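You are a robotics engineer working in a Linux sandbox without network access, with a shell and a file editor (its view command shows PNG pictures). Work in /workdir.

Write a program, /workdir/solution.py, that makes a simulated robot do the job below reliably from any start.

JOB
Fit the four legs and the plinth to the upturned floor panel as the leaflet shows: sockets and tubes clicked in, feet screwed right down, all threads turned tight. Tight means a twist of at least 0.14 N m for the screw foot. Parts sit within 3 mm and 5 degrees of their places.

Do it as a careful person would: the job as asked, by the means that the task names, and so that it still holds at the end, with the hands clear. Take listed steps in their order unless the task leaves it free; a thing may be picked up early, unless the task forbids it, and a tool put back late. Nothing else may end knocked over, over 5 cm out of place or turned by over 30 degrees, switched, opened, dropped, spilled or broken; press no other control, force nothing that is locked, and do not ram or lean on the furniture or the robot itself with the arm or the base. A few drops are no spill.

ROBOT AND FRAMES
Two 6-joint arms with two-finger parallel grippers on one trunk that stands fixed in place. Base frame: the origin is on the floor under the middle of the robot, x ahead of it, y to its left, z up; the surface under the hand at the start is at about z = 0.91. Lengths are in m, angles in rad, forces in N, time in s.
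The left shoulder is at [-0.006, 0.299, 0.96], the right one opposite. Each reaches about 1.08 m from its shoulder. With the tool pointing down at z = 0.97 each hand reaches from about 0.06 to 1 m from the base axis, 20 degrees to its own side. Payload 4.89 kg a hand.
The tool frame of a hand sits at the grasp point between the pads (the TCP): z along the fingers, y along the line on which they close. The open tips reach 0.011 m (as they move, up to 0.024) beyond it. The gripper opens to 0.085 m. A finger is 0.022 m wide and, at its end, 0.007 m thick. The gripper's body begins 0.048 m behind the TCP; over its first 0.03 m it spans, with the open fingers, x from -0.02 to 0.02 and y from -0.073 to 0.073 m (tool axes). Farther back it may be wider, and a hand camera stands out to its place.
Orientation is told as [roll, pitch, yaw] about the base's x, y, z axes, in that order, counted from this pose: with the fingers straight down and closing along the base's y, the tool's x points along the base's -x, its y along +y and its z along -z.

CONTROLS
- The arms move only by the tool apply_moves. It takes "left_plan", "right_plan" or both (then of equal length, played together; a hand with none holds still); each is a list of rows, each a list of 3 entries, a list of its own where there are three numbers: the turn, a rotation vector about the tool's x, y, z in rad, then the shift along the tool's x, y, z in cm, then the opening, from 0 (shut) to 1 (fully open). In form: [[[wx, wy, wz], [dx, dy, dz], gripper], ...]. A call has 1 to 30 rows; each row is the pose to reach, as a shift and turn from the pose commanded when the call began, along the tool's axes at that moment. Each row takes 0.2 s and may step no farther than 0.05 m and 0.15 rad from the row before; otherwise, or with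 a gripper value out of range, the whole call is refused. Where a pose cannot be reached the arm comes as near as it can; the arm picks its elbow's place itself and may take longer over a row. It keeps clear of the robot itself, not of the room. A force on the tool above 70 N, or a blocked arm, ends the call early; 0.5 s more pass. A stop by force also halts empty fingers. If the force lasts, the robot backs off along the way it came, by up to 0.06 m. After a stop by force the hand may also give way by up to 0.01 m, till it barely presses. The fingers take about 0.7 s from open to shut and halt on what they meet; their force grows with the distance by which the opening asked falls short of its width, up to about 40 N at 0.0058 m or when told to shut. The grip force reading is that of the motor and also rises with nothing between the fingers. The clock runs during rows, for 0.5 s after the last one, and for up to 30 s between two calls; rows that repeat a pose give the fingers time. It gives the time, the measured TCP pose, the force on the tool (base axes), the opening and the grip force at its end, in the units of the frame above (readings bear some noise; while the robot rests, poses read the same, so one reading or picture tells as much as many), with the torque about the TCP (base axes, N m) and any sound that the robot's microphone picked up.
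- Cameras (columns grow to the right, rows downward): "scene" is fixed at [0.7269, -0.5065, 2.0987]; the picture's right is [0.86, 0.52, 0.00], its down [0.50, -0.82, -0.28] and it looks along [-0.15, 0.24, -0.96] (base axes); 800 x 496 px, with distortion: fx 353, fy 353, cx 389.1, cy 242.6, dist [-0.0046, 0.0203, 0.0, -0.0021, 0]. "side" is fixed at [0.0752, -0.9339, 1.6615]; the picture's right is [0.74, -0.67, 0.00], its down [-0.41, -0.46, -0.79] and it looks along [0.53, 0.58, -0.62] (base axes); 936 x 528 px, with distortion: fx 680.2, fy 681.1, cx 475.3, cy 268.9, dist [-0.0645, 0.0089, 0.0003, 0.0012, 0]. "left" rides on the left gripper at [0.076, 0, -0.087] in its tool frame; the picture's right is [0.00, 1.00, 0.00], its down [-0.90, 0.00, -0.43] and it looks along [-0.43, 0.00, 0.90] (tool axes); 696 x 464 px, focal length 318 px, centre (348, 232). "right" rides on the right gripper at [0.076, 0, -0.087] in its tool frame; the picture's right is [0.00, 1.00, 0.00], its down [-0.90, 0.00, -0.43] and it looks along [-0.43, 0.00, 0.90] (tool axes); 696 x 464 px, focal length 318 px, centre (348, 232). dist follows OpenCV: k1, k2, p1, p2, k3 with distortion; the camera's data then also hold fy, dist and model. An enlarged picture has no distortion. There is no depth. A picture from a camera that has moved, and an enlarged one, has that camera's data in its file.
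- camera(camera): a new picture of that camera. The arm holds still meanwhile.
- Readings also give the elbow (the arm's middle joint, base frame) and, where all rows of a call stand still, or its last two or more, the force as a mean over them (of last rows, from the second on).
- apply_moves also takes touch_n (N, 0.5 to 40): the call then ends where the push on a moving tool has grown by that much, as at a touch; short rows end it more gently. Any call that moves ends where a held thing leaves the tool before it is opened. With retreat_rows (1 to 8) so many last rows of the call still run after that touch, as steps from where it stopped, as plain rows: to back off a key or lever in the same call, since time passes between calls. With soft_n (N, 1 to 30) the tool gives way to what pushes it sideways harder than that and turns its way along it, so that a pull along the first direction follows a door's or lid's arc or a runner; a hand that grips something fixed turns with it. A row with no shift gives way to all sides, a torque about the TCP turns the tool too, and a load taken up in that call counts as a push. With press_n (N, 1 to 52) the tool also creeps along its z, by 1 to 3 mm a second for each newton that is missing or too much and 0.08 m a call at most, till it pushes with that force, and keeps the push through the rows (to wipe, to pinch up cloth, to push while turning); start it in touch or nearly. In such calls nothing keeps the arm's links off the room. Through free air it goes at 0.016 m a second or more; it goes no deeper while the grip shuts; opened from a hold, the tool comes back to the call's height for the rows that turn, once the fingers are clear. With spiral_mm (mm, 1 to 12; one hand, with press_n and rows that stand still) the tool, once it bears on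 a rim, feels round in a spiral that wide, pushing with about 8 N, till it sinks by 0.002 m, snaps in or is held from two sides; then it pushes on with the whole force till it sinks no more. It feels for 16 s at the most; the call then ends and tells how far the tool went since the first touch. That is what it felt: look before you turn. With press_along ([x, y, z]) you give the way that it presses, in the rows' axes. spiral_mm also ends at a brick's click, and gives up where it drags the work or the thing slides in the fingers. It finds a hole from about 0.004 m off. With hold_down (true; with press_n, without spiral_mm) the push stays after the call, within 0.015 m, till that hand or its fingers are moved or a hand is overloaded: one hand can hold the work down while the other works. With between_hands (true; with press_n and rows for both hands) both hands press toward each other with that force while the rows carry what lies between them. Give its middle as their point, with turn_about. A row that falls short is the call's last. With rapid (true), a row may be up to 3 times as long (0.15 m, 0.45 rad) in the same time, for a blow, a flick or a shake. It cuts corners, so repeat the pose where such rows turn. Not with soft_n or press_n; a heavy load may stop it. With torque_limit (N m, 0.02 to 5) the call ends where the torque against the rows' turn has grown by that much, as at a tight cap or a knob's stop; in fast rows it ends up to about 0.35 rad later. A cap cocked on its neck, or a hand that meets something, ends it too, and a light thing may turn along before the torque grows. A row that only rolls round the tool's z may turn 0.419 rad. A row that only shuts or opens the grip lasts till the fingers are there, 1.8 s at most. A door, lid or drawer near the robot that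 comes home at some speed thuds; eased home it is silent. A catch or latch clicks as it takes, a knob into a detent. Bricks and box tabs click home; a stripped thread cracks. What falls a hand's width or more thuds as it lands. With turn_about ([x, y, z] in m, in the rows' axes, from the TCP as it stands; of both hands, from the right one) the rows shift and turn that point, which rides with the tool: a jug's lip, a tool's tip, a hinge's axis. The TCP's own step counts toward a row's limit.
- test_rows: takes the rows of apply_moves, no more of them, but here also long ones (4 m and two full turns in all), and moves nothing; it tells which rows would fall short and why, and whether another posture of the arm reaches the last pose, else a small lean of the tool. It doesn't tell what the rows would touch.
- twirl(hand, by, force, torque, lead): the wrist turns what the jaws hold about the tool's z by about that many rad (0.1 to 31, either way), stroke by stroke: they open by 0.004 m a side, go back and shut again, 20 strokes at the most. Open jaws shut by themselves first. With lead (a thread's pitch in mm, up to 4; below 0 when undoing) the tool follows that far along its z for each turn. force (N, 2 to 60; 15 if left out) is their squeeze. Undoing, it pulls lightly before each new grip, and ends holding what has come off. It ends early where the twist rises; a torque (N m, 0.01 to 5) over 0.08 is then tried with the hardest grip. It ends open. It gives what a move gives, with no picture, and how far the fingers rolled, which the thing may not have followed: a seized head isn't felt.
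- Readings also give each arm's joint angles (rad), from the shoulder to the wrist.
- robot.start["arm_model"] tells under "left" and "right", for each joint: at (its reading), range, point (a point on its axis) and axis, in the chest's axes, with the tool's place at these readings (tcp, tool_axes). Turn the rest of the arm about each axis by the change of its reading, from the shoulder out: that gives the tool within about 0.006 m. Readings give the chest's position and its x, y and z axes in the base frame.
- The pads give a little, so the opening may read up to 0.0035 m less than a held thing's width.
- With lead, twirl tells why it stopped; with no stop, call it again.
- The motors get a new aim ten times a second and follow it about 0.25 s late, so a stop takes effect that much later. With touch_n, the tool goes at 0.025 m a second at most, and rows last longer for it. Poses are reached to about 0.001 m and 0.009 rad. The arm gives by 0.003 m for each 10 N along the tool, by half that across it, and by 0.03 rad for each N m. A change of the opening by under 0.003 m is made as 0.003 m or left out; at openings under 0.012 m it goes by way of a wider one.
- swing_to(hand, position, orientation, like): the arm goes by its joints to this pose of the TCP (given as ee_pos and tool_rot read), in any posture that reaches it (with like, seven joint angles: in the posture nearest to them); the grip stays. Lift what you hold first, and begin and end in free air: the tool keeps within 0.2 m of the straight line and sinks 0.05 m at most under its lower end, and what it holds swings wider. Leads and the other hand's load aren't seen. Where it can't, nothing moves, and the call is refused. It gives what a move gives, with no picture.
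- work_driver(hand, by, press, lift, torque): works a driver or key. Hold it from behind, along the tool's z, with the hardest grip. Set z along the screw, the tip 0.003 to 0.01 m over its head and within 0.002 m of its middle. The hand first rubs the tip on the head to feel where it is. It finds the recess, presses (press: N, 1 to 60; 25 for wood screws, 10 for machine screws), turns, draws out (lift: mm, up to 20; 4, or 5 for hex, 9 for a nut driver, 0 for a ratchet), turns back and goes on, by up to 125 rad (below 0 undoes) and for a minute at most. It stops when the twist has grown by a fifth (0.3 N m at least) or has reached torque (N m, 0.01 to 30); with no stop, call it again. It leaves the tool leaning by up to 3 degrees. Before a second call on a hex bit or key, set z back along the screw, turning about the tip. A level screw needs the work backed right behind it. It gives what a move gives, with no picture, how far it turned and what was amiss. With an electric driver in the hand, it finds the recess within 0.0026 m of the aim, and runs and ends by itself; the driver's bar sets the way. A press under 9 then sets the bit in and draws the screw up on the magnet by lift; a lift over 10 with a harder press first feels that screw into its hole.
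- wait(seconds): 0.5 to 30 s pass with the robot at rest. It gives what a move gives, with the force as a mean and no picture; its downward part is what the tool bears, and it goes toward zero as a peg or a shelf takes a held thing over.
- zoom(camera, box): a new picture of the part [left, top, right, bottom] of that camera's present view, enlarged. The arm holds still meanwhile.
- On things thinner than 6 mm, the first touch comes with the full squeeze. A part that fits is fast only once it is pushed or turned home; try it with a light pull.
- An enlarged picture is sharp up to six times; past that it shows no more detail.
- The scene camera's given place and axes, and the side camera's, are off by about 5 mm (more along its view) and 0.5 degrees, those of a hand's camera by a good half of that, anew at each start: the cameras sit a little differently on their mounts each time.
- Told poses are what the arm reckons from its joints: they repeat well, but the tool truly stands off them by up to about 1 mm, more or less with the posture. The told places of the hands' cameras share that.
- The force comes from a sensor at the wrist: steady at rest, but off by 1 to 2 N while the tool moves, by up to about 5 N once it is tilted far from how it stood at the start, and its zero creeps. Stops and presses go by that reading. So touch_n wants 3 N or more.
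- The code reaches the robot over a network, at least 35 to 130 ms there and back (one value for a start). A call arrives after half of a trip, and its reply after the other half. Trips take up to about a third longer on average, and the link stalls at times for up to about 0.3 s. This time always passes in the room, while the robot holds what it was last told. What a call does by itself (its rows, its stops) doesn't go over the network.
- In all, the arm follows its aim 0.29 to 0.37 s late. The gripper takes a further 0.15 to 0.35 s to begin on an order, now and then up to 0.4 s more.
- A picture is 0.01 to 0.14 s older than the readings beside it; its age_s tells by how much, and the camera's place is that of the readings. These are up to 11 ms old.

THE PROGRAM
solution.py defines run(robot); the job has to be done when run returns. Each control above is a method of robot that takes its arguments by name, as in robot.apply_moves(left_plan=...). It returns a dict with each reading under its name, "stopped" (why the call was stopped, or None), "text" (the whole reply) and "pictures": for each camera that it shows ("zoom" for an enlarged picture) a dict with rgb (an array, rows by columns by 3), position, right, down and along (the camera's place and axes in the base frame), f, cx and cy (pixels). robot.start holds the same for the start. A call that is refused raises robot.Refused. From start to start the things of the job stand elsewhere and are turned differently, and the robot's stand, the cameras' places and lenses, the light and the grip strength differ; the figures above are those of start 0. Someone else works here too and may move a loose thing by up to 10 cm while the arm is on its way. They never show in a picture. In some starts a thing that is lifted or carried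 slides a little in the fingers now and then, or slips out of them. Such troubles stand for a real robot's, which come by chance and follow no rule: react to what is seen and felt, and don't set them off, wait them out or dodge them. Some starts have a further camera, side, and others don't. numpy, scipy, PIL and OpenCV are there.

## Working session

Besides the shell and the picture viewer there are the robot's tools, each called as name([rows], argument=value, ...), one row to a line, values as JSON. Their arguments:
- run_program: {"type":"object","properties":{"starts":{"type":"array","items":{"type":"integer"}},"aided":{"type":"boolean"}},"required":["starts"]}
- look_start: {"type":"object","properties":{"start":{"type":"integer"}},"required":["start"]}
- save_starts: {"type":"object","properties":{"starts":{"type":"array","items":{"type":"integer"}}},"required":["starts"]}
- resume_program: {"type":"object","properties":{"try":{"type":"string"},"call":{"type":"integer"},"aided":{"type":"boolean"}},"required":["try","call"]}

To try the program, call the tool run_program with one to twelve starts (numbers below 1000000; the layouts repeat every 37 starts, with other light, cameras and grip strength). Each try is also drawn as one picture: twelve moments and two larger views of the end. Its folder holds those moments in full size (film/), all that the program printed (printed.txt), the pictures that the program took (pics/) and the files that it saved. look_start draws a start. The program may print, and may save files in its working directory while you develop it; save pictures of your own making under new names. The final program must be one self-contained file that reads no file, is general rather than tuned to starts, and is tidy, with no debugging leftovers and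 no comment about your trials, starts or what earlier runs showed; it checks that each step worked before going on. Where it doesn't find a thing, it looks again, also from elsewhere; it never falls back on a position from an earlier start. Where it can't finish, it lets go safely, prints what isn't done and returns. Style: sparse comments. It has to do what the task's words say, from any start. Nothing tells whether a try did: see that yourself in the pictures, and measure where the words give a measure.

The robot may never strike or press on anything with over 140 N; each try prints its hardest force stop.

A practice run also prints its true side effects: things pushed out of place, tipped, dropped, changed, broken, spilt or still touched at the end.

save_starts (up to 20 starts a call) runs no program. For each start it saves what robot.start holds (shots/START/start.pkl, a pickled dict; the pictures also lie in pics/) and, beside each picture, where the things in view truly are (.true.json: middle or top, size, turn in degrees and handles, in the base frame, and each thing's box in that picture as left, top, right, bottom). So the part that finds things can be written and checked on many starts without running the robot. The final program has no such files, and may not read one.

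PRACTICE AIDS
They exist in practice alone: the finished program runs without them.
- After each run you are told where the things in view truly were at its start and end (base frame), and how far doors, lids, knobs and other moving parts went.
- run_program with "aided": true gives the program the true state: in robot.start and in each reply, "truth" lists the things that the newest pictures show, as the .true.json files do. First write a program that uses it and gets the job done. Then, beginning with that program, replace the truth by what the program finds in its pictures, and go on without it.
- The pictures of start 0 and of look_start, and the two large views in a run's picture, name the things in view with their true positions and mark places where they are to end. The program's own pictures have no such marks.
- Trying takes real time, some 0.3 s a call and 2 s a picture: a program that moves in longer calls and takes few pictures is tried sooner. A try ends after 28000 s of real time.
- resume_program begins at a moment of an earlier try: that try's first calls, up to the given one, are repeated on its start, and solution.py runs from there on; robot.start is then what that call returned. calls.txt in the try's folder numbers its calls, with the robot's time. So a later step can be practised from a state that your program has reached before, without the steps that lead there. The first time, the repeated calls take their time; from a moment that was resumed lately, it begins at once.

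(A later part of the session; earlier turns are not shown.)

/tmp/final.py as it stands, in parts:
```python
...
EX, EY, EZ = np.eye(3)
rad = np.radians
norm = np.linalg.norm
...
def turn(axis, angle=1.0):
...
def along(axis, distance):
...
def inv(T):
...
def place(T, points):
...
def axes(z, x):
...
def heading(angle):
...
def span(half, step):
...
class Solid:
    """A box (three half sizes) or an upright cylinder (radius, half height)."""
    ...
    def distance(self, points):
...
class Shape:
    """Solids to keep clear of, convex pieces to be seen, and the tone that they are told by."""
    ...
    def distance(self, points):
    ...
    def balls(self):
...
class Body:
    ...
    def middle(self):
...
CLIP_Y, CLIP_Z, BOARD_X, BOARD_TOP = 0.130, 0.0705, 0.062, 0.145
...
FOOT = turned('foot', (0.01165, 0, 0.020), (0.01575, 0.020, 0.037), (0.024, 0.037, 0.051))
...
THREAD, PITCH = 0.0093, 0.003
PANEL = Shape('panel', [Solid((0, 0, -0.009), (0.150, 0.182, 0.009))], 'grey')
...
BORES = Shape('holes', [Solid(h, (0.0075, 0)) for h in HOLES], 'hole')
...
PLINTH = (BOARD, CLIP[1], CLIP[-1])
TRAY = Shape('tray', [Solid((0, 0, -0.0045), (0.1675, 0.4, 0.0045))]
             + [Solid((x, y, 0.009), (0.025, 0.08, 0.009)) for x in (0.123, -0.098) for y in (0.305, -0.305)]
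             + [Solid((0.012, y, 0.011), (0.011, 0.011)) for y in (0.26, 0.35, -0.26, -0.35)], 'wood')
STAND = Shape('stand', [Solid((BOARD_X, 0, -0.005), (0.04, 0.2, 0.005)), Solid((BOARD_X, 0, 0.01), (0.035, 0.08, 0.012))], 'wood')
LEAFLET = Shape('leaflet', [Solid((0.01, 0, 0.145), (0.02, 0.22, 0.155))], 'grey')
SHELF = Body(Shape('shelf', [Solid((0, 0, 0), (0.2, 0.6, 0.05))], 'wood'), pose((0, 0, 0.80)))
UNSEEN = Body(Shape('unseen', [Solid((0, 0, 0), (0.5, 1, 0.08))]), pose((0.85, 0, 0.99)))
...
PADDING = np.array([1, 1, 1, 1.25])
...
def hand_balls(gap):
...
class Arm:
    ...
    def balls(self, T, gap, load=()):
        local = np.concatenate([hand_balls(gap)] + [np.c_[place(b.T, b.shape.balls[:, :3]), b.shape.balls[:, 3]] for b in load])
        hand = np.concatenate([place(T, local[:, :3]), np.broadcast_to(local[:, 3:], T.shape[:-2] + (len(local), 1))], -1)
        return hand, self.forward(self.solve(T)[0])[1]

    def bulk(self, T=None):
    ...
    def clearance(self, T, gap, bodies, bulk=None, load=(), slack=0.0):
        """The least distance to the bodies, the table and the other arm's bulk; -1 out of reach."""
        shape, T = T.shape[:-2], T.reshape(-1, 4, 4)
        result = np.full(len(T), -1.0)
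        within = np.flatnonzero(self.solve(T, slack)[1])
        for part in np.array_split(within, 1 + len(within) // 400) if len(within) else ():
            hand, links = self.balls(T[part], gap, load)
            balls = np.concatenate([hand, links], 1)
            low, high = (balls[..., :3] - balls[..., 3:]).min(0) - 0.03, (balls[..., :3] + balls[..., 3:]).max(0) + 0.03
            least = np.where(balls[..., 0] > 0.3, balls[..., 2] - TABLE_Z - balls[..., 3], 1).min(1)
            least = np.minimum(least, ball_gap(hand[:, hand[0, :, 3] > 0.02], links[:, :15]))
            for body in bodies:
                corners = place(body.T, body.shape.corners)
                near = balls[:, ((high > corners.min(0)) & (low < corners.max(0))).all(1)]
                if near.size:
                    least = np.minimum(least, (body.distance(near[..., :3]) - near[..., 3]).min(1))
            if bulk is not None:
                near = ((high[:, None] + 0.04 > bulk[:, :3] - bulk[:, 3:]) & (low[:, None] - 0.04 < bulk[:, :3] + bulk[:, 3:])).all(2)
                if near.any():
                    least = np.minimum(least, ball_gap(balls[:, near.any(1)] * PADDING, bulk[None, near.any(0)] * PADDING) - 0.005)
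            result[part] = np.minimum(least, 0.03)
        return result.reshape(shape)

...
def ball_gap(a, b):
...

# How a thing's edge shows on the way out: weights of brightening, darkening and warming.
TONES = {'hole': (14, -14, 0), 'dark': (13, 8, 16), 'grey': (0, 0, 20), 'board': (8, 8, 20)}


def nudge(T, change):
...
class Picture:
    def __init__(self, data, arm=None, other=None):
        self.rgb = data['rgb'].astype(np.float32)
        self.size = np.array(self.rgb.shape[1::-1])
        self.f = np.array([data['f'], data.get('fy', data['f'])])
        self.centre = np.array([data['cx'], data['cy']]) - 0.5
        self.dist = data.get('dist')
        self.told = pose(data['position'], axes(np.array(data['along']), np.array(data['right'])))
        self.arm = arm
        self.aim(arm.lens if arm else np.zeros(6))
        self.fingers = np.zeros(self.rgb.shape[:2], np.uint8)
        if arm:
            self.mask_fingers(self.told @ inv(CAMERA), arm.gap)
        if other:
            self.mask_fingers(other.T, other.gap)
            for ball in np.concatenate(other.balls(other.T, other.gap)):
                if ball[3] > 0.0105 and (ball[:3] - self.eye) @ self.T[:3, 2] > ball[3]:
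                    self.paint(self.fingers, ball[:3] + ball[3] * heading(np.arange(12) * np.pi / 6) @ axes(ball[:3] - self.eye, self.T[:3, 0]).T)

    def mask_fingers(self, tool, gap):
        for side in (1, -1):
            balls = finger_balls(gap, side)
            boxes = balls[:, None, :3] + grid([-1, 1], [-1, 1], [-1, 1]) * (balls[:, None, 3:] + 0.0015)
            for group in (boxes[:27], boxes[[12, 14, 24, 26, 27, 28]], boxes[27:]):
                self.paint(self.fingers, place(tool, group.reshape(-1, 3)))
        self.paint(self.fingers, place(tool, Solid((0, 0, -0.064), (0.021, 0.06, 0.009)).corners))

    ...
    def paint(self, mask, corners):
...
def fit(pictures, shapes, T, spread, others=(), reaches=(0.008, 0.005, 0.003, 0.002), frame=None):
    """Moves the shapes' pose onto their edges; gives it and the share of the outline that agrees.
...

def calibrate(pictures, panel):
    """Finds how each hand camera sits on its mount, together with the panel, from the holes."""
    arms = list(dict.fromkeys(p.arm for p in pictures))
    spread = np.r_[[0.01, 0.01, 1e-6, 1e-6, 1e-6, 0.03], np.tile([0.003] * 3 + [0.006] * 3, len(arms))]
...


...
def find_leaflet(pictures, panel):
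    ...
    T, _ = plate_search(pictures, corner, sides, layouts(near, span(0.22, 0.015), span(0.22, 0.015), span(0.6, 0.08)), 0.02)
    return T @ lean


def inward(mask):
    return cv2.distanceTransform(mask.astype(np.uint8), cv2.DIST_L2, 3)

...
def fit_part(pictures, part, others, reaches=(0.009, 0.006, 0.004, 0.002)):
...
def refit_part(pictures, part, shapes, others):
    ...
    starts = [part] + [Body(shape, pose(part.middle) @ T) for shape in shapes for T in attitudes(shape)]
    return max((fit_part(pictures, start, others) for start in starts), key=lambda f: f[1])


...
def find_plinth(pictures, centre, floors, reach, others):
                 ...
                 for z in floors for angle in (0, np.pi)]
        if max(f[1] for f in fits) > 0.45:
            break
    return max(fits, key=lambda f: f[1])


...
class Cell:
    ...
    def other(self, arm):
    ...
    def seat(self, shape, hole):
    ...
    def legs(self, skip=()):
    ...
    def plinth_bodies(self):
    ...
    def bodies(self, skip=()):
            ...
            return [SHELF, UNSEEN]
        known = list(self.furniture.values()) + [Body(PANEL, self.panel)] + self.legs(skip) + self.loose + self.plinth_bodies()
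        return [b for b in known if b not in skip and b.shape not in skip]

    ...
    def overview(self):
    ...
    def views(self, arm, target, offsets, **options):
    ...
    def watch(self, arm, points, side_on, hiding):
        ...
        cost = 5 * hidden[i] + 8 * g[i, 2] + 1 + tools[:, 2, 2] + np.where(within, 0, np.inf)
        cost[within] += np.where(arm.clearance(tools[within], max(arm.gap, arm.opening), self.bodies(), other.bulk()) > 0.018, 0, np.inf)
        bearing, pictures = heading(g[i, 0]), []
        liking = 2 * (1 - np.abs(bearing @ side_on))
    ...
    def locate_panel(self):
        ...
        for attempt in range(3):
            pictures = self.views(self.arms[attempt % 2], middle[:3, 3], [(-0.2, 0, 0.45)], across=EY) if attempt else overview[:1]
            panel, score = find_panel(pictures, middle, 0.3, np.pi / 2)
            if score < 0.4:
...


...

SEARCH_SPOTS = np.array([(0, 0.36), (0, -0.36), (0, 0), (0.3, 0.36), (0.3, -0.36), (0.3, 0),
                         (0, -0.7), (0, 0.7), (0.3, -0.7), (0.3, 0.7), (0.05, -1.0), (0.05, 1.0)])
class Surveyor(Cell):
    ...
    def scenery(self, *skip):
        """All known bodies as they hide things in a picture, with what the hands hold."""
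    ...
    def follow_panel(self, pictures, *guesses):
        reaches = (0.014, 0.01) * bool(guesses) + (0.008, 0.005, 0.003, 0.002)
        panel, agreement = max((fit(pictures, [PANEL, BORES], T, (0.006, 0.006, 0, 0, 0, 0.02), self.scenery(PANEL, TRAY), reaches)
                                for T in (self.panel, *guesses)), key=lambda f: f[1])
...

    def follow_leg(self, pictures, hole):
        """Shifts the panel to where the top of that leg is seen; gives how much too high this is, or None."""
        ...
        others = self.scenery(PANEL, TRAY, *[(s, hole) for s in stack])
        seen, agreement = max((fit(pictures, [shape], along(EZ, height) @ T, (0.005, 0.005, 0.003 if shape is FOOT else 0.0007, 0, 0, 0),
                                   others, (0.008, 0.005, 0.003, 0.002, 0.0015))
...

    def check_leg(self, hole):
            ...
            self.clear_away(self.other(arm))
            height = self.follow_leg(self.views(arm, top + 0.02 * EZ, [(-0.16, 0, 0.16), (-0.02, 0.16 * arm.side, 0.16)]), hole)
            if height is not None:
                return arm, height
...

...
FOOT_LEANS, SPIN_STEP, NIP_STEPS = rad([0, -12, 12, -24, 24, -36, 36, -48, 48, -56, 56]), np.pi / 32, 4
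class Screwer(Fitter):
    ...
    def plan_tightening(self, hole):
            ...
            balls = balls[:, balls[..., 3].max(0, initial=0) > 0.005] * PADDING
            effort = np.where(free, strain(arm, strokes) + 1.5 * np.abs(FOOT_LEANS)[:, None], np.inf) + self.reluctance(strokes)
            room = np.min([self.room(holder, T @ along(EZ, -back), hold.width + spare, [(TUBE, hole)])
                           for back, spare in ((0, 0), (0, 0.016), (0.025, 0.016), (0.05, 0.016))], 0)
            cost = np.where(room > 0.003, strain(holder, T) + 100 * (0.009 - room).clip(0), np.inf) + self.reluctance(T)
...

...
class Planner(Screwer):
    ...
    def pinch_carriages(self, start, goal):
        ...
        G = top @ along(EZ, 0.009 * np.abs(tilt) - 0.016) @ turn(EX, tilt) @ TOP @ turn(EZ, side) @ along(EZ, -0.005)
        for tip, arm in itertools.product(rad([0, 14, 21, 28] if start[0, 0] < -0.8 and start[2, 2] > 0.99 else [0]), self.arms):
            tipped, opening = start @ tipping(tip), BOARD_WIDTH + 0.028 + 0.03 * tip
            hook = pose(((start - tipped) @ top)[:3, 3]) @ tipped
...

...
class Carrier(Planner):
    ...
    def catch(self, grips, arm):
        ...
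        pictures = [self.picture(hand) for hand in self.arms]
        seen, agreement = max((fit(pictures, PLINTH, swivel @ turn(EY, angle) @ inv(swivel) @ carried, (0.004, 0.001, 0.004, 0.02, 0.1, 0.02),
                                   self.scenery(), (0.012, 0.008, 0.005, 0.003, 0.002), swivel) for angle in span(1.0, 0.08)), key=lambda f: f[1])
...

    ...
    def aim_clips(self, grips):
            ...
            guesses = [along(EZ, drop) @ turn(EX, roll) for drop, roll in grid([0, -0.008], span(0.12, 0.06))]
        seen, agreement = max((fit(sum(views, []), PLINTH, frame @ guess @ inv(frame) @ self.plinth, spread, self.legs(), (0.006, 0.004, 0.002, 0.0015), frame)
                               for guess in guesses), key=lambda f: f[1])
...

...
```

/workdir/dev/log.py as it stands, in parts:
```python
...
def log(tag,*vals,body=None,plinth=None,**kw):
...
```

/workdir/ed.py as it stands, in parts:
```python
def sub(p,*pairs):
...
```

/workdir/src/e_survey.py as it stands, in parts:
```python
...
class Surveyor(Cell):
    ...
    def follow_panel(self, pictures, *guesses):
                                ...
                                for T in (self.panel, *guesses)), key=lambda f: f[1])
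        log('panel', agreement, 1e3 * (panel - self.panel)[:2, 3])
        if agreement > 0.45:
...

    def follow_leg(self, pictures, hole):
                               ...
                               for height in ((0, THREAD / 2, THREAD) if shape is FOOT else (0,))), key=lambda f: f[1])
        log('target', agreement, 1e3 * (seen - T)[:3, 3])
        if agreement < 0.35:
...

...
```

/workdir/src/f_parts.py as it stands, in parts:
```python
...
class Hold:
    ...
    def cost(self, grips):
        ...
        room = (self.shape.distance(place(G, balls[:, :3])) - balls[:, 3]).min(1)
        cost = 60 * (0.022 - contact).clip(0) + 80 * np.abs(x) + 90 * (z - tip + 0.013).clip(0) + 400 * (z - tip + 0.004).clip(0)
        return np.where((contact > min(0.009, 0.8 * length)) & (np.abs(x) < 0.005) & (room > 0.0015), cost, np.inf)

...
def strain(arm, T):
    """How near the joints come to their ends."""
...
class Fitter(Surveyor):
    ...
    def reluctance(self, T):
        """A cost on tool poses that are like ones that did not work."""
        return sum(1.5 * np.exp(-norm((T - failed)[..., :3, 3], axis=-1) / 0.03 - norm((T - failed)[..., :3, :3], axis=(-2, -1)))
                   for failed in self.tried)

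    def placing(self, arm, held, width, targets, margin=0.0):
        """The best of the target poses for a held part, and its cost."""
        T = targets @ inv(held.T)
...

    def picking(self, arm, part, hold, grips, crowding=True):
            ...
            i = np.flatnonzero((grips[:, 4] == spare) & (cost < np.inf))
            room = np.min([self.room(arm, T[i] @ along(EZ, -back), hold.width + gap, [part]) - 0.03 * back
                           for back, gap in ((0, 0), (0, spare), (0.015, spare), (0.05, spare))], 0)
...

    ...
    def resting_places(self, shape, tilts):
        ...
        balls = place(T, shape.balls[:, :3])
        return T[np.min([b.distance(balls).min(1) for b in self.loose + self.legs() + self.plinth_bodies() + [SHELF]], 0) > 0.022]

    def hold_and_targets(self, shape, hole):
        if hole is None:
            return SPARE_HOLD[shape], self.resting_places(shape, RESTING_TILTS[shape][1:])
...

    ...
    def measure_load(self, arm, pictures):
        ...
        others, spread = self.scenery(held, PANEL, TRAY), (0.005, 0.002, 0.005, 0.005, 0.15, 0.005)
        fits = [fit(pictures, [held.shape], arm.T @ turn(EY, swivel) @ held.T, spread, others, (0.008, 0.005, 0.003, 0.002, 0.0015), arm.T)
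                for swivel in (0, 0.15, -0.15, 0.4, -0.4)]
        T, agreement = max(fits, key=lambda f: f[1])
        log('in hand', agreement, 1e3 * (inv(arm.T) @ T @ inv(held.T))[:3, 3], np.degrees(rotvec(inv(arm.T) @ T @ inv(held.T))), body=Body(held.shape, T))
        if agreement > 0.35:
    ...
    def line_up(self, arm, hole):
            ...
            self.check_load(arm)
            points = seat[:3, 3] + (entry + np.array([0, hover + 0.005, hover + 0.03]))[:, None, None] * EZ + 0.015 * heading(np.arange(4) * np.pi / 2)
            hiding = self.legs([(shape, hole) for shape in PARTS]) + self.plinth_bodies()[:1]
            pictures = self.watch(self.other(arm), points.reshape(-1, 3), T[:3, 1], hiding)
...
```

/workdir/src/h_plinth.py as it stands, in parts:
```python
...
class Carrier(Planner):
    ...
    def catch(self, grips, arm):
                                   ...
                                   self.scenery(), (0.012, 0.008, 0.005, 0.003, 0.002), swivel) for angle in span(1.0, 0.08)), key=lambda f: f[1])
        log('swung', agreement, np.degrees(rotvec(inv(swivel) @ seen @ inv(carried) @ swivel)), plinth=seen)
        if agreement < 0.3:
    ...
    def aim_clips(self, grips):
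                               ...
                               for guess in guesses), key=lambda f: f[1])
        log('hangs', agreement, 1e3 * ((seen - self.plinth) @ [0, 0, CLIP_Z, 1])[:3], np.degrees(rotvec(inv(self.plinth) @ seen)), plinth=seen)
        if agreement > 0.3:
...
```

```bash
cd /workdir; for f in src/*.py; do cp /tmp/w_$(basename $f) $f; done; python3 - <<'P'
from ed import sub
sub('a_geometry.py',(("STAND = Shape('stand',","LEAFLET ="),"""STAND = Shape('stand', [Solid((BOARD_X, 0, -0.005), (0.04, 0.2, 0.005)),
                        Solid((BOARD_X, 0, 0.01), (0.035, 0.08, 0.012))], 'wood')
"""))
sub('b_arms.py',
(("        local = np.concatenate([hand_balls(gap)]","        hand = np.conc"),"""        carried = [np.c_[place(b.T, b.shape.balls[:, :3]), b.shape.balls[:, 3]] for b in load]
        local = np.concatenate([hand_balls(gap)] + carried)
"""),
(("                    least = np.minimum(least,\n","            result[part]"),"""                    apart = ball_gap(balls[:, near.any(1)] * PADDING, bulk[None, near.any(0)] * PADDING)
                    least = np.minimum(least, apart - 0.005)
"""))
sub('c_vision.py',
(("                    self.paint(self.fingers, ball[:3]\n","\n    def mask_fingers"),"""                    circle = heading(np.arange(12) * np.pi / 6) @ axes(ball[:3] - self.eye, self.T[:3, 0]).T
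                    self.paint(self.fingers, ball[:3] + ball[3] * circle)
"""),
("def calibrate(pictures, panel):","""def best_fit(fits):
    return max(fits, key=lambda f: f[1])


def calibrate(pictures, panel):"""),
("    return max((fit_part(pictures, start, others) for start in starts), key=lambda f: f[1])","    return best_fit(fit_part(pictures, start, others) for start in starts)"),
("""        if max(f[1] for f in fits) > 0.45:
            break
    return max(fits, key=lambda f: f[1])""","""        if best_fit(fits)[1] > 0.45:
            break
    return best_fit(fits)"""),
("    return T @ lean\n\n\n\n","    return T @ lean\n\n\n"),
("EY))\n\n\n# How a thing","EY))\n\n# How a thing"))
sub('d_cell.py',
(("        known = list(self.furniture.values())","        return [b for b in known"),"""        known = [*self.furniture.values(), Body(PANEL, self.panel), *self.legs(skip), *self.loose, *self.plinth_bodies()]
"""),
(("        cost[within] += np.where(arm.clearance(","        bearing, pictures"),"""        room = arm.clearance(tools[within], max(arm.gap, arm.opening), self.bodies(), other.bulk())
        cost[within] += np.where(room > 0.018, 0, np.inf)
"""),
(("            pictures = self.views(self.arms[attempt % 2]","            panel, score"),"""            pictures = overview[:1]
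            if attempt:
                pictures = self.views(self.arms[attempt % 2], middle[:3, 3], [(-0.2, 0, 0.45)], across=EY)
"""))
sub('e_survey.py',
(("        panel, agreement = max((fit(pictures, [PANEL","        log('panel'"),"""        others, spread = self.scenery(PANEL, TRAY), (0.006, 0.006, 0, 0, 0, 0.02)
        panel, agreement = best_fit(fit(pictures, [PANEL, BORES], T, spread, others, reaches) for T in (self.panel, *guesses))
"""),
(("        seen, agreement = max((fit(pictures, [shape]","        log('target'"),"""        spread = (0.005, 0.005, 0.003 if shape is FOOT else 0.0007, 0, 0, 0)
        seen, agreement = best_fit(fit(pictures, [shape], along(EZ, height) @ T, spread, others, FINE_REACHES)
                                   for height in ((0, THREAD / 2, THREAD) if shape is FOOT else (0,)))
"""),
(("            height = self.follow_leg(self.views(arm, top","            if height is not None"),"""            pictures = self.views(arm, top + 0.02 * EZ, [(-0.16, 0, 0.16), (-0.02, 0.16 * arm.side, 0.16)])
            height = self.follow_leg(pictures, hole)
"""),
("SEARCH_SPOTS = np","FINE_REACHES = (0.008, 0.005, 0.003, 0.002, 0.0015)\nSEARCH_SPOTS = np"))
sub('f_parts.py',
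(("        cost = 60 * (0.022 - contact)","        return np.where((contact"),"""        cost = (60 * (0.022 - contact).clip(0) + 80 * np.abs(x)
                + 90 * (z - tip + 0.013).clip(0) + 400 * (z - tip + 0.004).clip(0))
"""),
(("        return sum(1.5 * np.exp(","\n    def placing("),"""        changes = (T - failed for failed in self.tried)
        return sum(1.5 * np.exp(-norm(c[..., :3, 3], axis=-1) / 0.03 - norm(c[..., :3, :3], axis=(-2, -1))) for c in changes)
"""),
(("        return T[np.min([b.distance(balls)","\n    def hold_and_targets"),"""        others = self.loose + self.legs() + self.plinth_bodies() + [SHELF]
        return T[np.min([b.distance(balls).min(1) for b in others], 0) > 0.022]
"""),
(("        fits = [fit(pictures, [held.shape]","        log('in hand'"),"""        starts = arm.T @ turn(EY, [0, 0.15, -0.15, 0.4, -0.4]) @ held.T
        T, agreement = best_fit(fit(pictures, [held.shape], start, spread, others, FINE_REACHES, arm.T) for start in starts)
"""),
(("            points = seat[:3, 3] + (entry","            hiding ="),"""            heights = entry + np.array([0, hover + 0.005, hover + 0.03])
            points = seat[:3, 3] + heights[:, None, None] * EZ + 0.015 * heading(np.arange(4) * np.pi / 2)
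"""))
sub('g_feet.py',
(("            effort = np.where(free, strain(arm, strokes)","            room = np.min"),"""            effort = np.where(free, strain(arm, strokes) + 1.5 * np.abs(FOOT_LEANS)[:, None], np.inf)
            effort += self.reluctance(strokes)
"""))
sub('h_plinth.py',
(("        for tip, arm in itertools.product(","            tipped, opening"),"""        tips = rad([0, 14, 21, 28] if start[0, 0] < -0.8 and start[2, 2] > 0.99 else [0])
        for tip, arm in itertools.product(tips, self.arms):
"""),
(("        seen, agreement = max((fit(pictures, PLINTH, swivel","        log('swung'"),"""        spread, reaches = (0.004, 0.001, 0.004, 0.02, 0.1, 0.02), (0.012, 0.008, 0.005, 0.003, 0.002)
        starts = swivel @ turn(EY, span(1.0, 0.08)) @ inv(swivel) @ carried
        seen, agreement = best_fit(fit(pictures, PLINTH, T, spread, self.scenery(), reaches, swivel) for T in starts)
"""),
(("        seen, agreement = max((fit(sum(views, [])","        log('hangs'"),"""        starts, reaches = frame @ np.array(guesses) @ inv(frame) @ self.plinth, (0.006, 0.004, 0.002, 0.0015)
        seen, agreement = best_fit(fit(sum(views, []), PLINTH, T, spread, self.legs(), reaches, frame) for T in starts)
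"""))
P
./final.sh; python3 lint.py /tmp/final.py 126; grep -n "key=lambda f: f\[1\]" src/*.py; grep -n '#' /tmp/final.py | cut -c1-130; diff <(cat bak/src_033/*.py | wc -l) <(cat src/*.py | wc -l)
```

```text
2107 /tmp/final.py
unused global run
src/c_vision.py:190:    return max(fits, key=lambda f: f[1])
23:# numpy raises ValueError where a search is left without candidates.
27:# ---------------------------------------------------------------- geometry
154:# Parts have their origin at the end that goes in first. The panel's origin is the middle of its
155:# top, x towards FRONT. The plinth's lies under the point between its clips, x towards its board.
189:# ---------------------------------------------------------------- arms
351:# ---------------------------------------------------------------- pictures
355:# How a thing's edge shows on the way out: weights of brightening, darkening and warming.
815:# ---------------------------------------------------------------- moving and looking
1048:# ---------------------------------------------------------------- keeping track of things
1203:# ---------------------------------------------------------------- sockets, tubes and feet
1539:# ---------------------------------------------------------------- screwing the feet down
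1684:# ---------------------------------------------------------------- the plinth
1697:# grips: each hand's pose in the plinth's frame. stops: the plinth's poses as the open hands see it,
1698:# as it is gripped, lifted, risen and so on to above the goal, and the goal.
2037:# ---------------------------------------------------------------- the job
1c1
< 2092
---
> 2135
```

```bash
cd /workdir; cp /tmp/final.py solution.py; rm -rf bak/src_034; cp -r src bak/src_034; cp solution.py bak/final_034.py
```

```text
(no output)
```

run_program(starts=[148,149,150,155,157,160,174,175,179,181,182,183], aided=false)

```text
start 148: the program ran to its end; ended at 1539 s after 736 calls; force stops 0; side effects: none; picture: runs/034_start148/film.png
truly, at the start (base frame, m): unit floor panel middle [0.574, -0.046, 0.928], turned -90.0 degrees; plinth board middle [0.852, -0.024, 0.991], turned -83.0 degrees; leg socket middle [0.483, 0.204, 0.947], turned -89.0 degrees; leg socket middle [0.422, 0.283, 0.94], turned -174.0 degrees; leg socket middle [0.42, -0.301, 0.938], turned -134.0 degrees; leg socket middle [0.442, -0.398, 0.941], turned -26.0 degrees; leg tube middle [0.569, 0.225, 0.935], turned 151.0 degrees; leg tube middle [0.639, 0.259, 0.935], turned 155.0 degrees; leg tube middle [0.572, -0.301, 0.935], turned -167.0 degrees; leg tube middle [0.555, -0.418, 0.935], turned -170.0 degrees; screw foot middle [0.513, 0.356, 0.935], turned -39.0 degrees; screw foot middle [0.743, 0.335, 0.944], turned 172.0 degrees; screw foot middle [0.656, -0.305, 0.944], turned 72.0 degrees; screw foot middle [0.66, -0.431, 0.944], turned 165.0 degrees; leg parts board middle [0.583, -0.055, 0.925], turned -89.0 degrees
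truly, at the end (base frame, m): unit floor panel middle [0.575, -0.044, 0.928], turned -90.0 degrees; plinth board middle [0.645, -0.044, 1.009], turned -90.0 degrees; leg socket middle [0.62, 0.085, 0.948], turned -96.0 degrees; leg socket middle [0.47, 0.086, 0.948], turned 141.0 degrees; leg socket middle [0.469, -0.174, 0.948], turned -131.0 degrees; leg socket middle [0.619, -0.175, 0.948], turned -9.0 degrees; leg tube middle [0.62, 0.085, 1.0], turned 40.0 degrees; leg tube middle [0.47, 0.086, 1.0], turned 31.0 degrees; leg tube middle [0.469, -0.174, 1.0], turned -169.0 degrees; leg tube middle [0.619, -0.175, 1.0], turned -173.0 degrees; screw foot middle [0.62, 0.085, 1.062], turned 85.0 degrees; screw foot middle [0.47, 0.086, 1.062], turned 135.0 degrees; screw foot middle [0.469, -0.174, 1.062], turned 44.0 degrees; screw foot middle [0.619, -0.175, 1.062], turned 62.0 degrees
Trying again: a socket slipped from the fingers.
Trying again: the foot cannot be lined up with its hole.
All parts are fitted.

start 149: the program ran to its end; ended at 1399 s after 665 calls; force stops 0; side effects: none; picture: runs/034_start149/film.png
truly, at the start (base frame, m): unit floor panel middle [0.639, 0.0, 0.928], turned -90.0 degrees; plinth board middle [0.904, 0.055, 0.991], turned -94.0 degrees; leg socket middle [0.541, 0.26, 0.947], turned -90.0 degrees; leg socket middle [0.566, 0.42, 0.932], turned 56.0 degrees; leg socket middle [0.499, -0.302, 0.941], turned -36.0 degrees; leg socket middle [0.501, -0.423, 0.932], turned -172.0 degrees; leg tube middle [0.612, 0.318, 0.935], turned -56.0 degrees; leg tube middle [0.734, 0.431, 0.926], turned 89.0 degrees; leg tube middle [0.623, -0.286, 0.935], turned -45.0 degrees; leg tube middle [0.693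, -0.329, 0.935], turned -45.0 degrees; screw foot middle [0.686, 0.288, 0.944], turned 139.0 degrees; screw foot middle [0.83, 0.332, 0.933], turned 91.0 degrees; screw foot middle [0.712, -0.263, 0.944], turned 104.0 degrees; screw foot middle [0.825, -0.309, 0.933], turned -118.0 degrees; leg parts board middle [0.639, 0.0, 0.925], turned -90.0 degrees
truly, at the end (base frame, m): unit floor panel middle [0.638, -0.001, 0.928], turned -90.0 degrees; plinth board middle [0.709, -0.001, 1.009], turned -90.0 degrees; leg socket middle [0.683, 0.128, 0.948], turned -108.0 degrees; leg socket middle [0.533, 0.129, 0.948], turned 156.0 degrees; leg socket middle [0.682, -0.132, 0.948], turned -12.0 degrees; leg socket middle [0.532, -0.131, 0.948], turned 94.0 degrees; leg tube middle [0.533, 0.129, 1.0], turned 36.0 degrees; leg tube middle [0.683, 0.128, 1.0], turned 97.0 degrees; leg tube middle [0.682, -0.132, 1.0], turned -172.0 degrees; leg tube middle [0.532, -0.131, 1.0], turned -67.0 degrees; screw foot middle [0.683, 0.128, 1.062], turned -155.0 degrees; screw foot middle [0.533, 0.129, 1.062], turned 96.0 degrees; screw foot middle [0.682, -0.132, 1.062], turned 1.0 degrees; screw foot middle [0.532, -0.131, 1.062], turned -177.0 degrees
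Trying again: the left hand was stopped on its way: stopped in row 1 (left hand): the held thing left the tool; the commanded pose is now the measured one.
All parts are fitted.

start 150: the program ran to its end; ended at 1492 s after 687 calls; force stops 0; side effects: none; picture: runs/034_start150/film.png
truly, at the start (base frame, m): unit floor panel middle [0.739, -0.05, 0.928], turned -90.0 degrees; plinth board middle [0.967, -0.037, 0.991], turned -90.0 degrees; leg socket middle [0.708, 0.21, 0.941], turned 66.0 degrees; leg socket middle [0.59, 0.312, 0.941], turned -37.0 degrees; leg socket middle [0.59, -0.287, 0.941], turned 174.0 degrees; leg socket middle [0.591, -0.458, 0.931], turned 63.0 degrees; leg tube middle [0.812, 0.195, 0.976], turned -152.0 degrees; leg tube middle [0.792, 0.274, 0.935], turned -35.0 degrees; leg tube middle [0.784, -0.299, 0.935], turned 27.0 degrees; leg tube middle [0.762, -0.434, 0.935], turned 56.0 degrees; screw foot middle [0.919, 0.228, 0.935], turned 133.0 degrees; screw foot middle [0.799, 0.364, 0.935], turned -92.0 degrees; screw foot middle [0.862, -0.31, 0.945], turned -90.0 degrees; screw foot middle [0.839, -0.475, 0.929], turned 170.0 degrees
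truly, at the end (base frame, m): unit floor panel middle [0.739, -0.05, 0.928], turned -90.0 degrees; plinth board middle [0.81, -0.05, 1.009], turned -91.0 degrees; leg socket middle [0.784, 0.08, 0.948], turned 40.0 degrees; leg socket middle [0.634, 0.081, 0.948], turned -50.0 degrees; leg socket middle [0.632, -0.179, 0.948], turned -172.0 degrees; leg socket middle [0.782, -0.18, 0.948], turned 177.0 degrees; leg tube middle [0.634, 0.081, 1.0], turned 59.0 degrees; leg tube middle [0.784, 0.08, 1.0], turned 63.0 degrees; leg tube middle [0.632, -0.179, 1.0], turned -51.0 degrees; leg tube middle [0.782, -0.18, 1.0], turned -157.0 degrees; screw foot middle [0.634, 0.081, 1.062], turned 122.0 degrees; screw foot middle [0.784, 0.08, 1.062], turned 1.0 degrees; screw foot middle [0.632, -0.179, 1.062], turned -53.0 degrees; screw foot middle [0.782, -0.18, 1.062], turned -70.0 degrees
Trying again: a tube could not be reached.
All parts are fitted.

start 155: the program ran to its end; ended at 1385 s after 669 calls; force stops 0; side effects: none; picture: runs/034_start155/film.png
truly, at the start (base frame, m): unit floor panel middle [0.589, -0.1, 0.928], turned -90.0 degrees; plinth board middle [0.866, 0.079, 0.991], turned 78.0 degrees; leg socket middle [0.491, 0.16, 0.947], turned -90.0 degrees; leg socket middle [0.447, 0.244, 0.941], turned -112.0 degrees; leg socket middle [0.491, -0.36, 0.947], turned -90.0 degrees; leg socket middle [0.424, -0.463, 0.938], turned -17.0 degrees; leg tube middle [0.622, 0.195, 0.935], turned 52.0 degrees; leg tube middle [0.632, 0.26, 0.935], turned -75.0 degrees; leg tube middle [0.632, -0.394, 0.935], turned -38.0 degrees; leg tube middle [0.601, -0.45, 0.976], turned -90.0 degrees; screw foot middle [0.712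, 0.16, 0.945], turned -90.0 degrees; screw foot middle [0.574, 0.315, 0.935], turned -98.0 degrees; screw foot middle [0.781, -0.489, 0.929], turned -103.0 degrees; screw foot middle [0.673, -0.463, 0.945], turned -31.0 degrees; leg parts board middle [0.589, -0.1, 0.925], turned -90.0 degrees
truly, at the end (base frame, m): unit floor panel middle [0.591, -0.099, 0.928], turned -90.0 degrees; plinth board middle [0.662, -0.1, 1.009], turned -90.0 degrees; leg socket middle [0.636, 0.03, 0.948], turned -5.0 degrees; leg socket middle [0.486, 0.031, 0.948], turned -152.0 degrees; leg socket middle [0.635, -0.23, 0.948], turned -7.0 degrees; leg socket middle [0.485, -0.229, 0.948], turned 6.0 degrees; leg tube middle [0.636, 0.03, 1.0], turned 131.0 degrees; leg tube middle [0.486, 0.031, 1.0], turned 41.0 degrees; leg tube middle [0.635, -0.23, 1.0], turned -67.0 degrees; leg tube middle [0.485, -0.229, 1.0], turned -8.0 degrees; screw foot middle [0.486, 0.031, 1.062], turned 21.0 degrees; screw foot middle [0.636, 0.03, 1.062], turned 103.0 degrees; screw foot middle [0.485, -0.229, 1.062], turned -159.0 degrees; screw foot middle [0.635, -0.23, 1.062], turned 123.0 degrees
Trying again: a foot is not where it was.
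All parts are fitted.

start 157: the program ran to its end; ended at 1311 s after 650 calls; force stops 0; side effects: none; picture: runs/034_start157/film.png
truly, at the start (base frame, m): unit floor panel middle [0.639, -0.1, 0.928], turned -90.0 degrees; plinth board middle [0.889, -0.06, 0.991], turned -88.0 degrees; leg socket middle [0.481, 0.179, 0.94], turned -41.0 degrees; leg socket middle [0.507, 0.315, 0.931], turned -44.0 degrees; leg socket middle [0.475, -0.36, 0.94], turned -136.0 degrees; leg socket middle [0.533, -0.514, 0.931], turned -128.0 degrees; leg tube middle [0.605, 0.166, 0.935], turned 56.0 degrees; leg tube middle [0.7, 0.241, 0.935], turned -51.0 degrees; leg tube middle [0.608, -0.423, 0.976], turned -48.0 degrees; leg tube middle [0.643, -0.503, 0.934], turned -90.0 degrees; screw foot middle [0.676, 0.13, 0.944], turned -44.0 degrees; screw foot middle [0.629, 0.242, 0.944], turned 98.0 degrees; screw foot middle [0.761, -0.36, 0.945], turned -90.0 degrees; screw foot middle [0.681, -0.414, 0.944], turned 108.0 degrees; leg parts board middle [0.639, -0.1, 0.925], turned -90.0 degrees
truly, at the end (base frame, m): unit floor panel middle [0.638, -0.101, 0.928], turned -91.0 degrees; plinth board middle [0.711, -0.102, 1.009], turned -90.0 degrees; leg socket middle [0.534, 0.03, 0.948], turned -94.0 degrees; leg socket middle [0.684, 0.028, 0.948], turned 41.0 degrees; leg socket middle [0.681, -0.231, 0.948], turned -83.0 degrees; leg socket middle [0.531, -0.23, 0.948], turned -47.0 degrees; leg tube middle [0.534, 0.03, 1.0], turned 140.0 degrees; leg tube middle [0.684, 0.028, 1.0], turned 157.0 degrees; leg tube middle [0.681, -0.231, 1.0], turned -30.0 degrees; leg tube middle [0.531, -0.23, 1.0], turned -56.0 degrees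; screw foot middle [0.534, 0.03, 1.062], turned -117.0 degrees; screw foot middle [0.684, 0.028, 1.062], turned 68.0 degrees; screw foot middle [0.531, -0.23, 1.062], turned 120.0 degrees; screw foot middle [0.681, -0.231, 1.062], turned -173.0 degrees
All parts are fitted.

start 160: the program ran to its end; ended at 1296 s after 638 calls; force stops 0; side effects: none; picture: runs/034_start160/film.png
truly, at the start (base frame, m): unit floor panel middle [0.589, -0.1, 0.928], turned -90.0 degrees; plinth board middle [0.835, -0.077, 0.991], turned -88.0 degrees; leg socket middle [0.449, 0.173, 0.941], turned 76.0 degrees; leg socket middle [0.451, 0.279, 0.941], turned 146.0 degrees; leg socket middle [0.429, -0.361, 0.94], turned -180.0 degrees; leg socket middle [0.425, -0.435, 0.938], turned 89.0 degrees; leg tube middle [0.575, 0.147, 0.935], turned 179.0 degrees; leg tube middle [0.557, 0.256, 0.935], turned 138.0 degrees; leg tube middle [0.567, -0.39, 0.935], turned 142.0 degrees; leg tube middle [0.636, -0.435, 0.935], turned 142.0 degrees; screw foot middle [0.771, 0.202, 0.935], turned 120.0 degrees; screw foot middle [0.635, 0.24, 0.944], turned -43.0 degrees; screw foot middle [0.582, -0.527, 0.929], turned 74.0 degrees; screw foot middle [0.739, -0.523, 0.929], turned 27.0 degrees; leg parts board middle [0.589, -0.1, 0.925], turned -90.0 degrees
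truly, at the end (base frame, m): unit floor panel middle [0.592, -0.1, 0.928], turned -90.0 degrees; plinth board middle [0.664, -0.1, 1.009], turned -90.0 degrees; leg socket middle [0.486, 0.029, 0.948], turned 38.0 degrees; leg socket middle [0.636, 0.03, 0.948], turned 118.0 degrees; leg socket middle [0.637, -0.23, 0.948], turned -93.0 degrees; leg socket middle [0.487, -0.231, 0.948], turned 89.0 degrees; leg tube middle [0.486, 0.029, 1.0], turned -36.0 degrees; leg tube middle [0.636, 0.03, 1.0], turned 129.0 degrees; leg tube middle [0.637, -0.23, 1.0], turned -49.0 degrees; leg tube middle [0.487, -0.231, 1.0], turned -48.0 degrees; screw foot middle [0.486, 0.029, 1.062], turned 111.0 degrees; screw foot middle [0.636, 0.03, 1.062], turned -160.0 degrees; screw foot middle [0.637, -0.23, 1.062], turned 169.0 degrees; screw foot middle [0.487, -0.231, 1.062], turned -6.0 degrees
All parts are fitted.

start 174: the program ran to its end; ended at 1491 s after 677 calls; force stops 0; side effects: none; picture: runs/034_start174/film.png
truly, at the start (base frame, m): unit floor panel middle [0.789, -0.05, 0.928], turned -90.0 degrees; plinth board middle [1.02, -0.05, 0.991], turned -90.0 degrees; leg socket middle [0.651, 0.218, 0.941], turned -70.0 degrees; leg socket middle [0.708, 0.384, 0.932], turned -158.0 degrees; leg socket middle [0.691, -0.31, 0.947], turned -90.0 degrees; leg socket middle [0.635, -0.389, 0.94], turned 166.0 degrees; leg tube middle [0.86, 0.233, 0.935], turned -93.0 degrees; leg tube middle [0.782, 0.254, 0.935], turned -43.0 degrees; leg tube middle [0.85, -0.291, 0.935], turned 78.0 degrees; leg tube middle [0.756, -0.347, 0.935], turned -97.0 degrees; screw foot middle [0.981, 0.212, 0.929], turned 95.0 degrees; screw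 foot middle [0.895, 0.371, 0.933], turned 177.0 degrees; screw foot middle [0.828, -0.463, 0.935], turned 171.0 degrees; screw foot middle [0.98, -0.383, 0.932], turned 81.0 degrees; leg parts board middle [0.789, -0.05, 0.925], turned -90.0 degrees
truly, at the end (base frame, m): unit floor panel middle [0.79, -0.049, 0.928], turned -91.0 degrees; plinth board middle [0.863, -0.049, 1.009], turned -91.0 degrees; leg socket middle [0.686, 0.082, 0.948], turned -80.0 degrees; leg socket middle [0.836, 0.081, 0.948], turned 77.0 degrees; leg socket middle [0.833, -0.179, 0.948], turned 144.0 degrees; leg socket middle [0.683, -0.178, 0.948], turned 158.0 degrees; leg tube middle [0.686, 0.082, 1.0], turned 177.0 degrees; leg tube middle [0.836, 0.081, 1.0], turned 154.0 degrees; leg tube middle [0.683, -0.178, 1.0], turned -75.0 degrees; leg tube middle [0.833, -0.179, 1.0], turned -158.0 degrees; screw foot middle [0.686, 0.082, 1.062], turned -46.0 degrees; screw foot middle [0.836, 0.081, 1.062], turned 62.0 degrees; screw foot middle [0.833, -0.179, 1.062], turned -80.0 degrees; screw foot middle [0.683, -0.178, 1.062], turned 44.0 degrees
All parts are fitted.

start 175: the program ran to its end; ended at 1566 s after 734 calls; force stops 0; side effects: none; picture: runs/034_start175/film.png
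truly, at the start (base frame, m): unit floor panel middle [0.582, -0.047, 0.928], turned -91.0 degrees; plinth board middle [0.869, -0.035, 0.991], turned -83.0 degrees; leg socket middle [0.428, 0.195, 0.94], turned 161.0 degrees; leg socket middle [0.423, 0.336, 0.938], turned -167.0 degrees; leg socket middle [0.481, -0.305, 0.947], turned -91.0 degrees; leg socket middle [0.432, -0.427, 0.941], turned 144.0 degrees; leg tube middle [0.545, 0.197, 0.935], turned 164.0 degrees; leg tube middle [0.685, 0.495, 0.926], turned 63.0 degrees; leg tube middle [0.658, -0.315, 0.976], turned 101.0 degrees; leg tube middle [0.643, -0.394, 0.935], turned 5.0 degrees; screw foot middle [0.778, 0.249, 0.929], turned 80.0 degrees; screw foot middle [0.628, 0.29, 0.944], turned -177.0 degrees; screw foot middle [0.617, -0.46, 0.936], turned 120.0 degrees; screw foot middle [0.565, -0.316, 0.944], turned -144.0 degrees; leg parts board middle [0.582, -0.047, 0.925], turned -91.0 degrees
truly, at the end (base frame, m): unit floor panel middle [0.583, -0.049, 0.928], turned -91.0 degrees; plinth board middle [0.656, -0.05, 1.009], turned -91.0 degrees; leg socket middle [0.63, 0.08, 0.948], turned 105.0 degrees; leg socket middle [0.48, 0.082, 0.948], turned 158.0 degrees; leg socket middle [0.626, -0.18, 0.948], turned -6.0 degrees; leg socket middle [0.476, -0.177, 0.948], turned 160.0 degrees; leg tube middle [0.48, 0.082, 1.0], turned -26.0 degrees; leg tube middle [0.63, 0.08, 1.0], turned -124.0 degrees; leg tube middle [0.476, -0.177, 1.0], turned -158.0 degrees; leg tube middle [0.626, -0.18, 1.0], turned -58.0 degrees; screw foot middle [0.63, 0.08, 1.062], turned 23.0 degrees; screw foot middle [0.48, 0.082, 1.062], turned 99.0 degrees; screw foot middle [0.476, -0.177,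 1.062], turned 64.0 degrees; screw foot middle [0.626, -0.18, 1.062], turned -155.0 degrees
Trying again: a tube could not be reached.
Trying again: a tube could not be reached.
All parts are fitted.

start 179: the program ran to its end; ended at 1423 s after 699 calls; force stops 0; side effects: none; picture: runs/034_start179/film.png
truly, at the start (base frame, m): unit floor panel middle [0.637, 0.045, 0.928], turned -91.0 degrees; plinth board middle [0.893, 0.059, 0.991], turned -86.0 degrees; leg socket middle [0.472, 0.314, 0.94], turned 47.0 degrees; leg socket middle [0.5, 0.416, 0.941], turned -56.0 degrees; leg socket middle [0.576, -0.233, 0.941], turned 2.0 degrees; leg socket middle [0.535, -0.304, 0.947], turned -91.0 degrees; leg tube middle [0.618, 0.312, 0.935], turned -84.0 degrees; leg tube middle [0.686, 0.356, 0.976], turned -48.0 degrees; leg tube middle [0.681, -0.224, 0.935], turned -59.0 degrees; leg tube middle [0.695, -0.344, 0.935], turned -81.0 degrees; screw foot middle [0.762, 0.303, 0.945], turned -91.0 degrees; screw foot middle [0.694, 0.428, 0.944], turned -135.0 degrees; screw foot middle [0.622, -0.318, 0.944], turned -158.0 degrees; screw foot middle [0.824, -0.304, 0.929], turned 116.0 degrees; leg parts board middle [0.637, 0.045, 0.925], turned -91.0 degrees
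truly, at the end (base frame, m): unit floor panel middle [0.636, 0.043, 0.928], turned -91.0 degrees; plinth board middle [0.709, 0.043, 1.009], turned -91.0 degrees; leg socket middle [0.533, 0.175, 0.948], turned 146.0 degrees; leg socket middle [0.683, 0.173, 0.948], turned -77.0 degrees; leg socket middle [0.529, -0.085, 0.948], turned 27.0 degrees; leg socket middle [0.679, -0.087, 0.948], turned 143.0 degrees; leg tube middle [0.533, 0.175, 1.0], turned -169.0 degrees; leg tube middle [0.683, 0.173, 1.0], turned -49.0 degrees; leg tube middle [0.679, -0.087, 1.0], turned -172.0 degrees; leg tube middle [0.529, -0.085, 1.0], turned 19.0 degrees; screw foot middle [0.683, 0.173, 1.062], turned 36.0 degrees; screw foot middle [0.533, 0.175, 1.062], turned 171.0 degrees; screw foot middle [0.679, -0.087, 1.062], turned -138.0 degrees; screw foot middle [0.529, -0.085, 1.062], turned 170.0 degrees
Trying again: a tube could not be reached.
All parts are fitted.

start 181: the program ran to its end; ended at 1417 s after 681 calls; force stops 0; side effects: none; picture: runs/034_start181/film.png
truly, at the start (base frame, m): unit floor panel middle [0.677, -0.056, 0.928], turned -90.0 degrees; plinth board middle [0.944, -0.024, 0.991], turned -86.0 degrees; leg socket middle [0.578, 0.204, 0.947], turned -90.0 degrees; leg socket middle [0.577, 0.294, 0.947], turned -90.0 degrees; leg socket middle [0.522, -0.327, 0.94], turned 39.0 degrees; leg socket middle [0.631, -0.432, 0.941], turned -12.0 degrees; leg tube middle [0.64, 0.233, 0.935], turned -136.0 degrees; leg tube middle [0.709, 0.27, 0.935], turned -166.0 degrees; leg tube middle [0.643, -0.363, 0.976], turned -21.0 degrees; leg tube middle [0.714, -0.385, 0.935], turned -177.0 degrees; screw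 foot middle [0.856, 0.233, 0.935], turned 91.0 degrees; screw foot middle [0.657, 0.357, 0.935], turned 46.0 degrees; screw foot middle [0.8, -0.315, 0.945], turned -90.0 degrees; screw foot middle [0.53, -0.454, 0.944], turned 126.0 degrees; leg parts board middle [0.677, -0.056, 0.925], turned -90.0 degrees
truly, at the end (base frame, m): unit floor panel middle [0.677, -0.058, 0.928], turned -90.0 degrees; plinth board middle [0.75, -0.059, 1.009], turned -90.0 degrees; leg socket middle [0.573, 0.072, 0.948], turned -137.0 degrees; leg socket middle [0.723, 0.071, 0.948], turned -128.0 degrees; leg socket middle [0.571, -0.188, 0.948], turned 79.0 degrees; leg socket middle [0.721, -0.189, 0.948], turned -1.0 degrees; leg tube middle [0.723, 0.071, 1.0], turned 163.0 degrees; leg tube middle [0.573, 0.072, 1.0], turned 40.0 degrees; leg tube middle [0.571, -0.188, 1.0], turned 22.0 degrees; leg tube middle [0.721, -0.189, 1.0], turned -171.0 degrees; screw foot middle [0.573, 0.072, 1.062], turned 53.0 degrees; screw foot middle [0.723, 0.071, 1.062], turned -114.0 degrees; screw foot middle [0.571, -0.188, 1.062], turned 133.0 degrees; screw foot middle [0.721, -0.189, 1.062], turned 163.0 degrees
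All parts are fitted.

start 182: the program ran to its end; ended at 1453 s after 677 calls; force stops 0; side effects: none; picture: runs/034_start182/film.png
truly, at the start (base frame, m): unit floor panel middle [0.739, -0.05, 0.928], turned -90.0 degrees; plinth board middle [1.015, -0.035, 0.991], turned -90.0 degrees; leg socket middle [0.708, 0.215, 0.94], turned 107.0 degrees; leg socket middle [0.61, 0.355, 0.938], turned 150.0 degrees; leg socket middle [0.592, -0.287, 0.941], turned -25.0 degrees; leg socket middle [0.641, -0.4, 0.947], turned -90.0 degrees; leg tube middle [0.792, 0.193, 0.935], turned 28.0 degrees; leg tube middle [0.824, 0.368, 0.926], turned -144.0 degrees; leg tube middle [0.752, -0.31, 0.976], turned -90.0 degrees; leg tube middle [0.789, -0.439, 0.935], turned -73.0 degrees; screw foot middle [0.733, 0.315, 0.944], turned -134.0 degrees; screw foot middle [0.931, 0.243, 0.929], turned 31.0 degrees; screw foot middle [0.814, -0.318, 0.944], turned 119.0 degrees; screw foot middle [0.88, -0.474, 0.929], turned 4.0 degrees; leg parts board middle [0.739, -0.05, 0.925], turned -90.0 degrees
truly, at the end (base frame, m): unit floor panel middle [0.747, -0.05, 0.928], turned -90.0 degrees; plinth board middle [0.819, -0.049, 1.009], turned -90.0 degrees; leg socket middle [0.791, 0.081, 0.948], turned -49.0 degrees; leg socket middle [0.641, 0.08, 0.948], turned -141.0 degrees; leg socket middle [0.642, -0.18, 0.948], turned -14.0 degrees; leg socket middle [0.792, -0.179, 0.948], turned -1.0 degrees; leg tube middle [0.791, 0.081, 1.0], turned 145.0 degrees; leg tube middle [0.641, 0.08, 1.0], turned 52.0 degrees; leg tube middle [0.642, -0.18, 1.0], turned 13.0 degrees; leg tube middle [0.792, -0.179, 1.0], turned -167.0 degrees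; screw foot middle [0.791, 0.081, 1.062], turned 65.0 degrees; screw foot middle [0.641, 0.08, 1.062], turned -8.0 degrees; screw foot middle [0.792, -0.179, 1.062], turned 77.0 degrees; screw foot middle [0.642, -0.18, 1.062], turned 112.0 degrees
Trying again: a socket is not where it was.
All parts are fitted.

start 183: the program ran to its end; ended at 1776 s after 831 calls; force stops 0; side effects: none; picture: runs/034_start183/film.png
truly, at the start (base frame, m): unit floor panel middle [0.689, -0.1, 0.928], turned -90.0 degrees; plinth board middle [0.948, -0.041, 0.991], turned -91.0 degrees; leg socket middle [0.526, 0.156, 0.94], turned 110.0 degrees; leg socket middle [0.546, 0.248, 0.941], turned 144.0 degrees; leg socket middle [0.592, -0.36, 0.947], turned -90.0 degrees; leg socket middle [0.522, -0.455, 0.94], turned 122.0 degrees; leg tube middle [0.737, 0.162, 0.935], turned 123.0 degrees; leg tube middle [0.63, 0.311, 0.933], turned 90.0 degrees; leg tube middle [0.702, -0.36, 0.976], turned -90.0 degrees; leg tube middle [0.709, -0.413, 0.935], turned 159.0 degrees; screw foot middle [0.811, 0.16, 0.945], turned -90.0 degrees; screw foot middle [0.883, 0.256, 0.929], turned -86.0 degrees; screw foot middle [0.881, -0.367, 0.929], turned -65.0 degrees; screw foot middle [0.791, -0.523, 0.929], turned -175.0 degrees; leg parts board middle [0.689, -0.1, 0.925], turned -90.0 degrees
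truly, at the end (base frame, m): unit floor panel middle [0.689, -0.099, 0.928], turned -90.0 degrees; plinth board middle [0.762, -0.1, 1.009], turned -90.0 degrees; leg socket middle [0.585, 0.032, 0.948], turned 87.0 degrees; leg socket middle [0.735, 0.031, 0.948], turned 125.0 degrees; leg socket middle [0.733, -0.229, 0.948], turned 142.0 degrees; leg socket middle [0.583, -0.228, 0.948], turned -153.0 degrees; leg tube middle [0.585, 0.032, 1.0], turned 39.0 degrees; leg tube middle [0.735, 0.031, 1.0], turned 162.0 degrees; leg tube middle [0.583, -0.228, 1.0], turned -163.0 degrees; leg tube middle [0.733, -0.229, 1.0], turned -154.0 degrees; screw foot middle [0.585, 0.032, 1.062], turned -148.0 degrees; screw foot middle [0.735, 0.031, 1.062], turned -107.0 degrees; screw foot middle [0.583, -0.228, 1.062], turned -56.0 degrees; screw foot middle [0.733, -0.229, 1.062], turned -86.0 degrees
Trying again: the tube cannot be lined up with its hole.
All parts are fitted.
```

```bash
cd /workdir; cmp solution.py bak/final_034.py && echo same; ls runs/034_start175; sed -n 1,5p runs/034_start175/calls.txt; ls runs/034_start175/pics | head -5; ls runs/034_start175/film
```

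```text
same
calls.txt
film
film.png
pics
printed.txt
solution.py
1 2.8 s apply_moves
2 5.2 s apply_moves
3 5.3 s camera
4 5.4 s camera
5 10.0 s apply_moves
000_left.json
000_left.png
000_right.json
000_right.png
000_scene.json
00_0s.png
01_37s.png
02_118s.png
03_169s.png
04_242s.png
05_345s.png
06_537s.png
07_770s.png
08_962s.png
09_1132s.png
10_1398s.png
11_1566s.png
```

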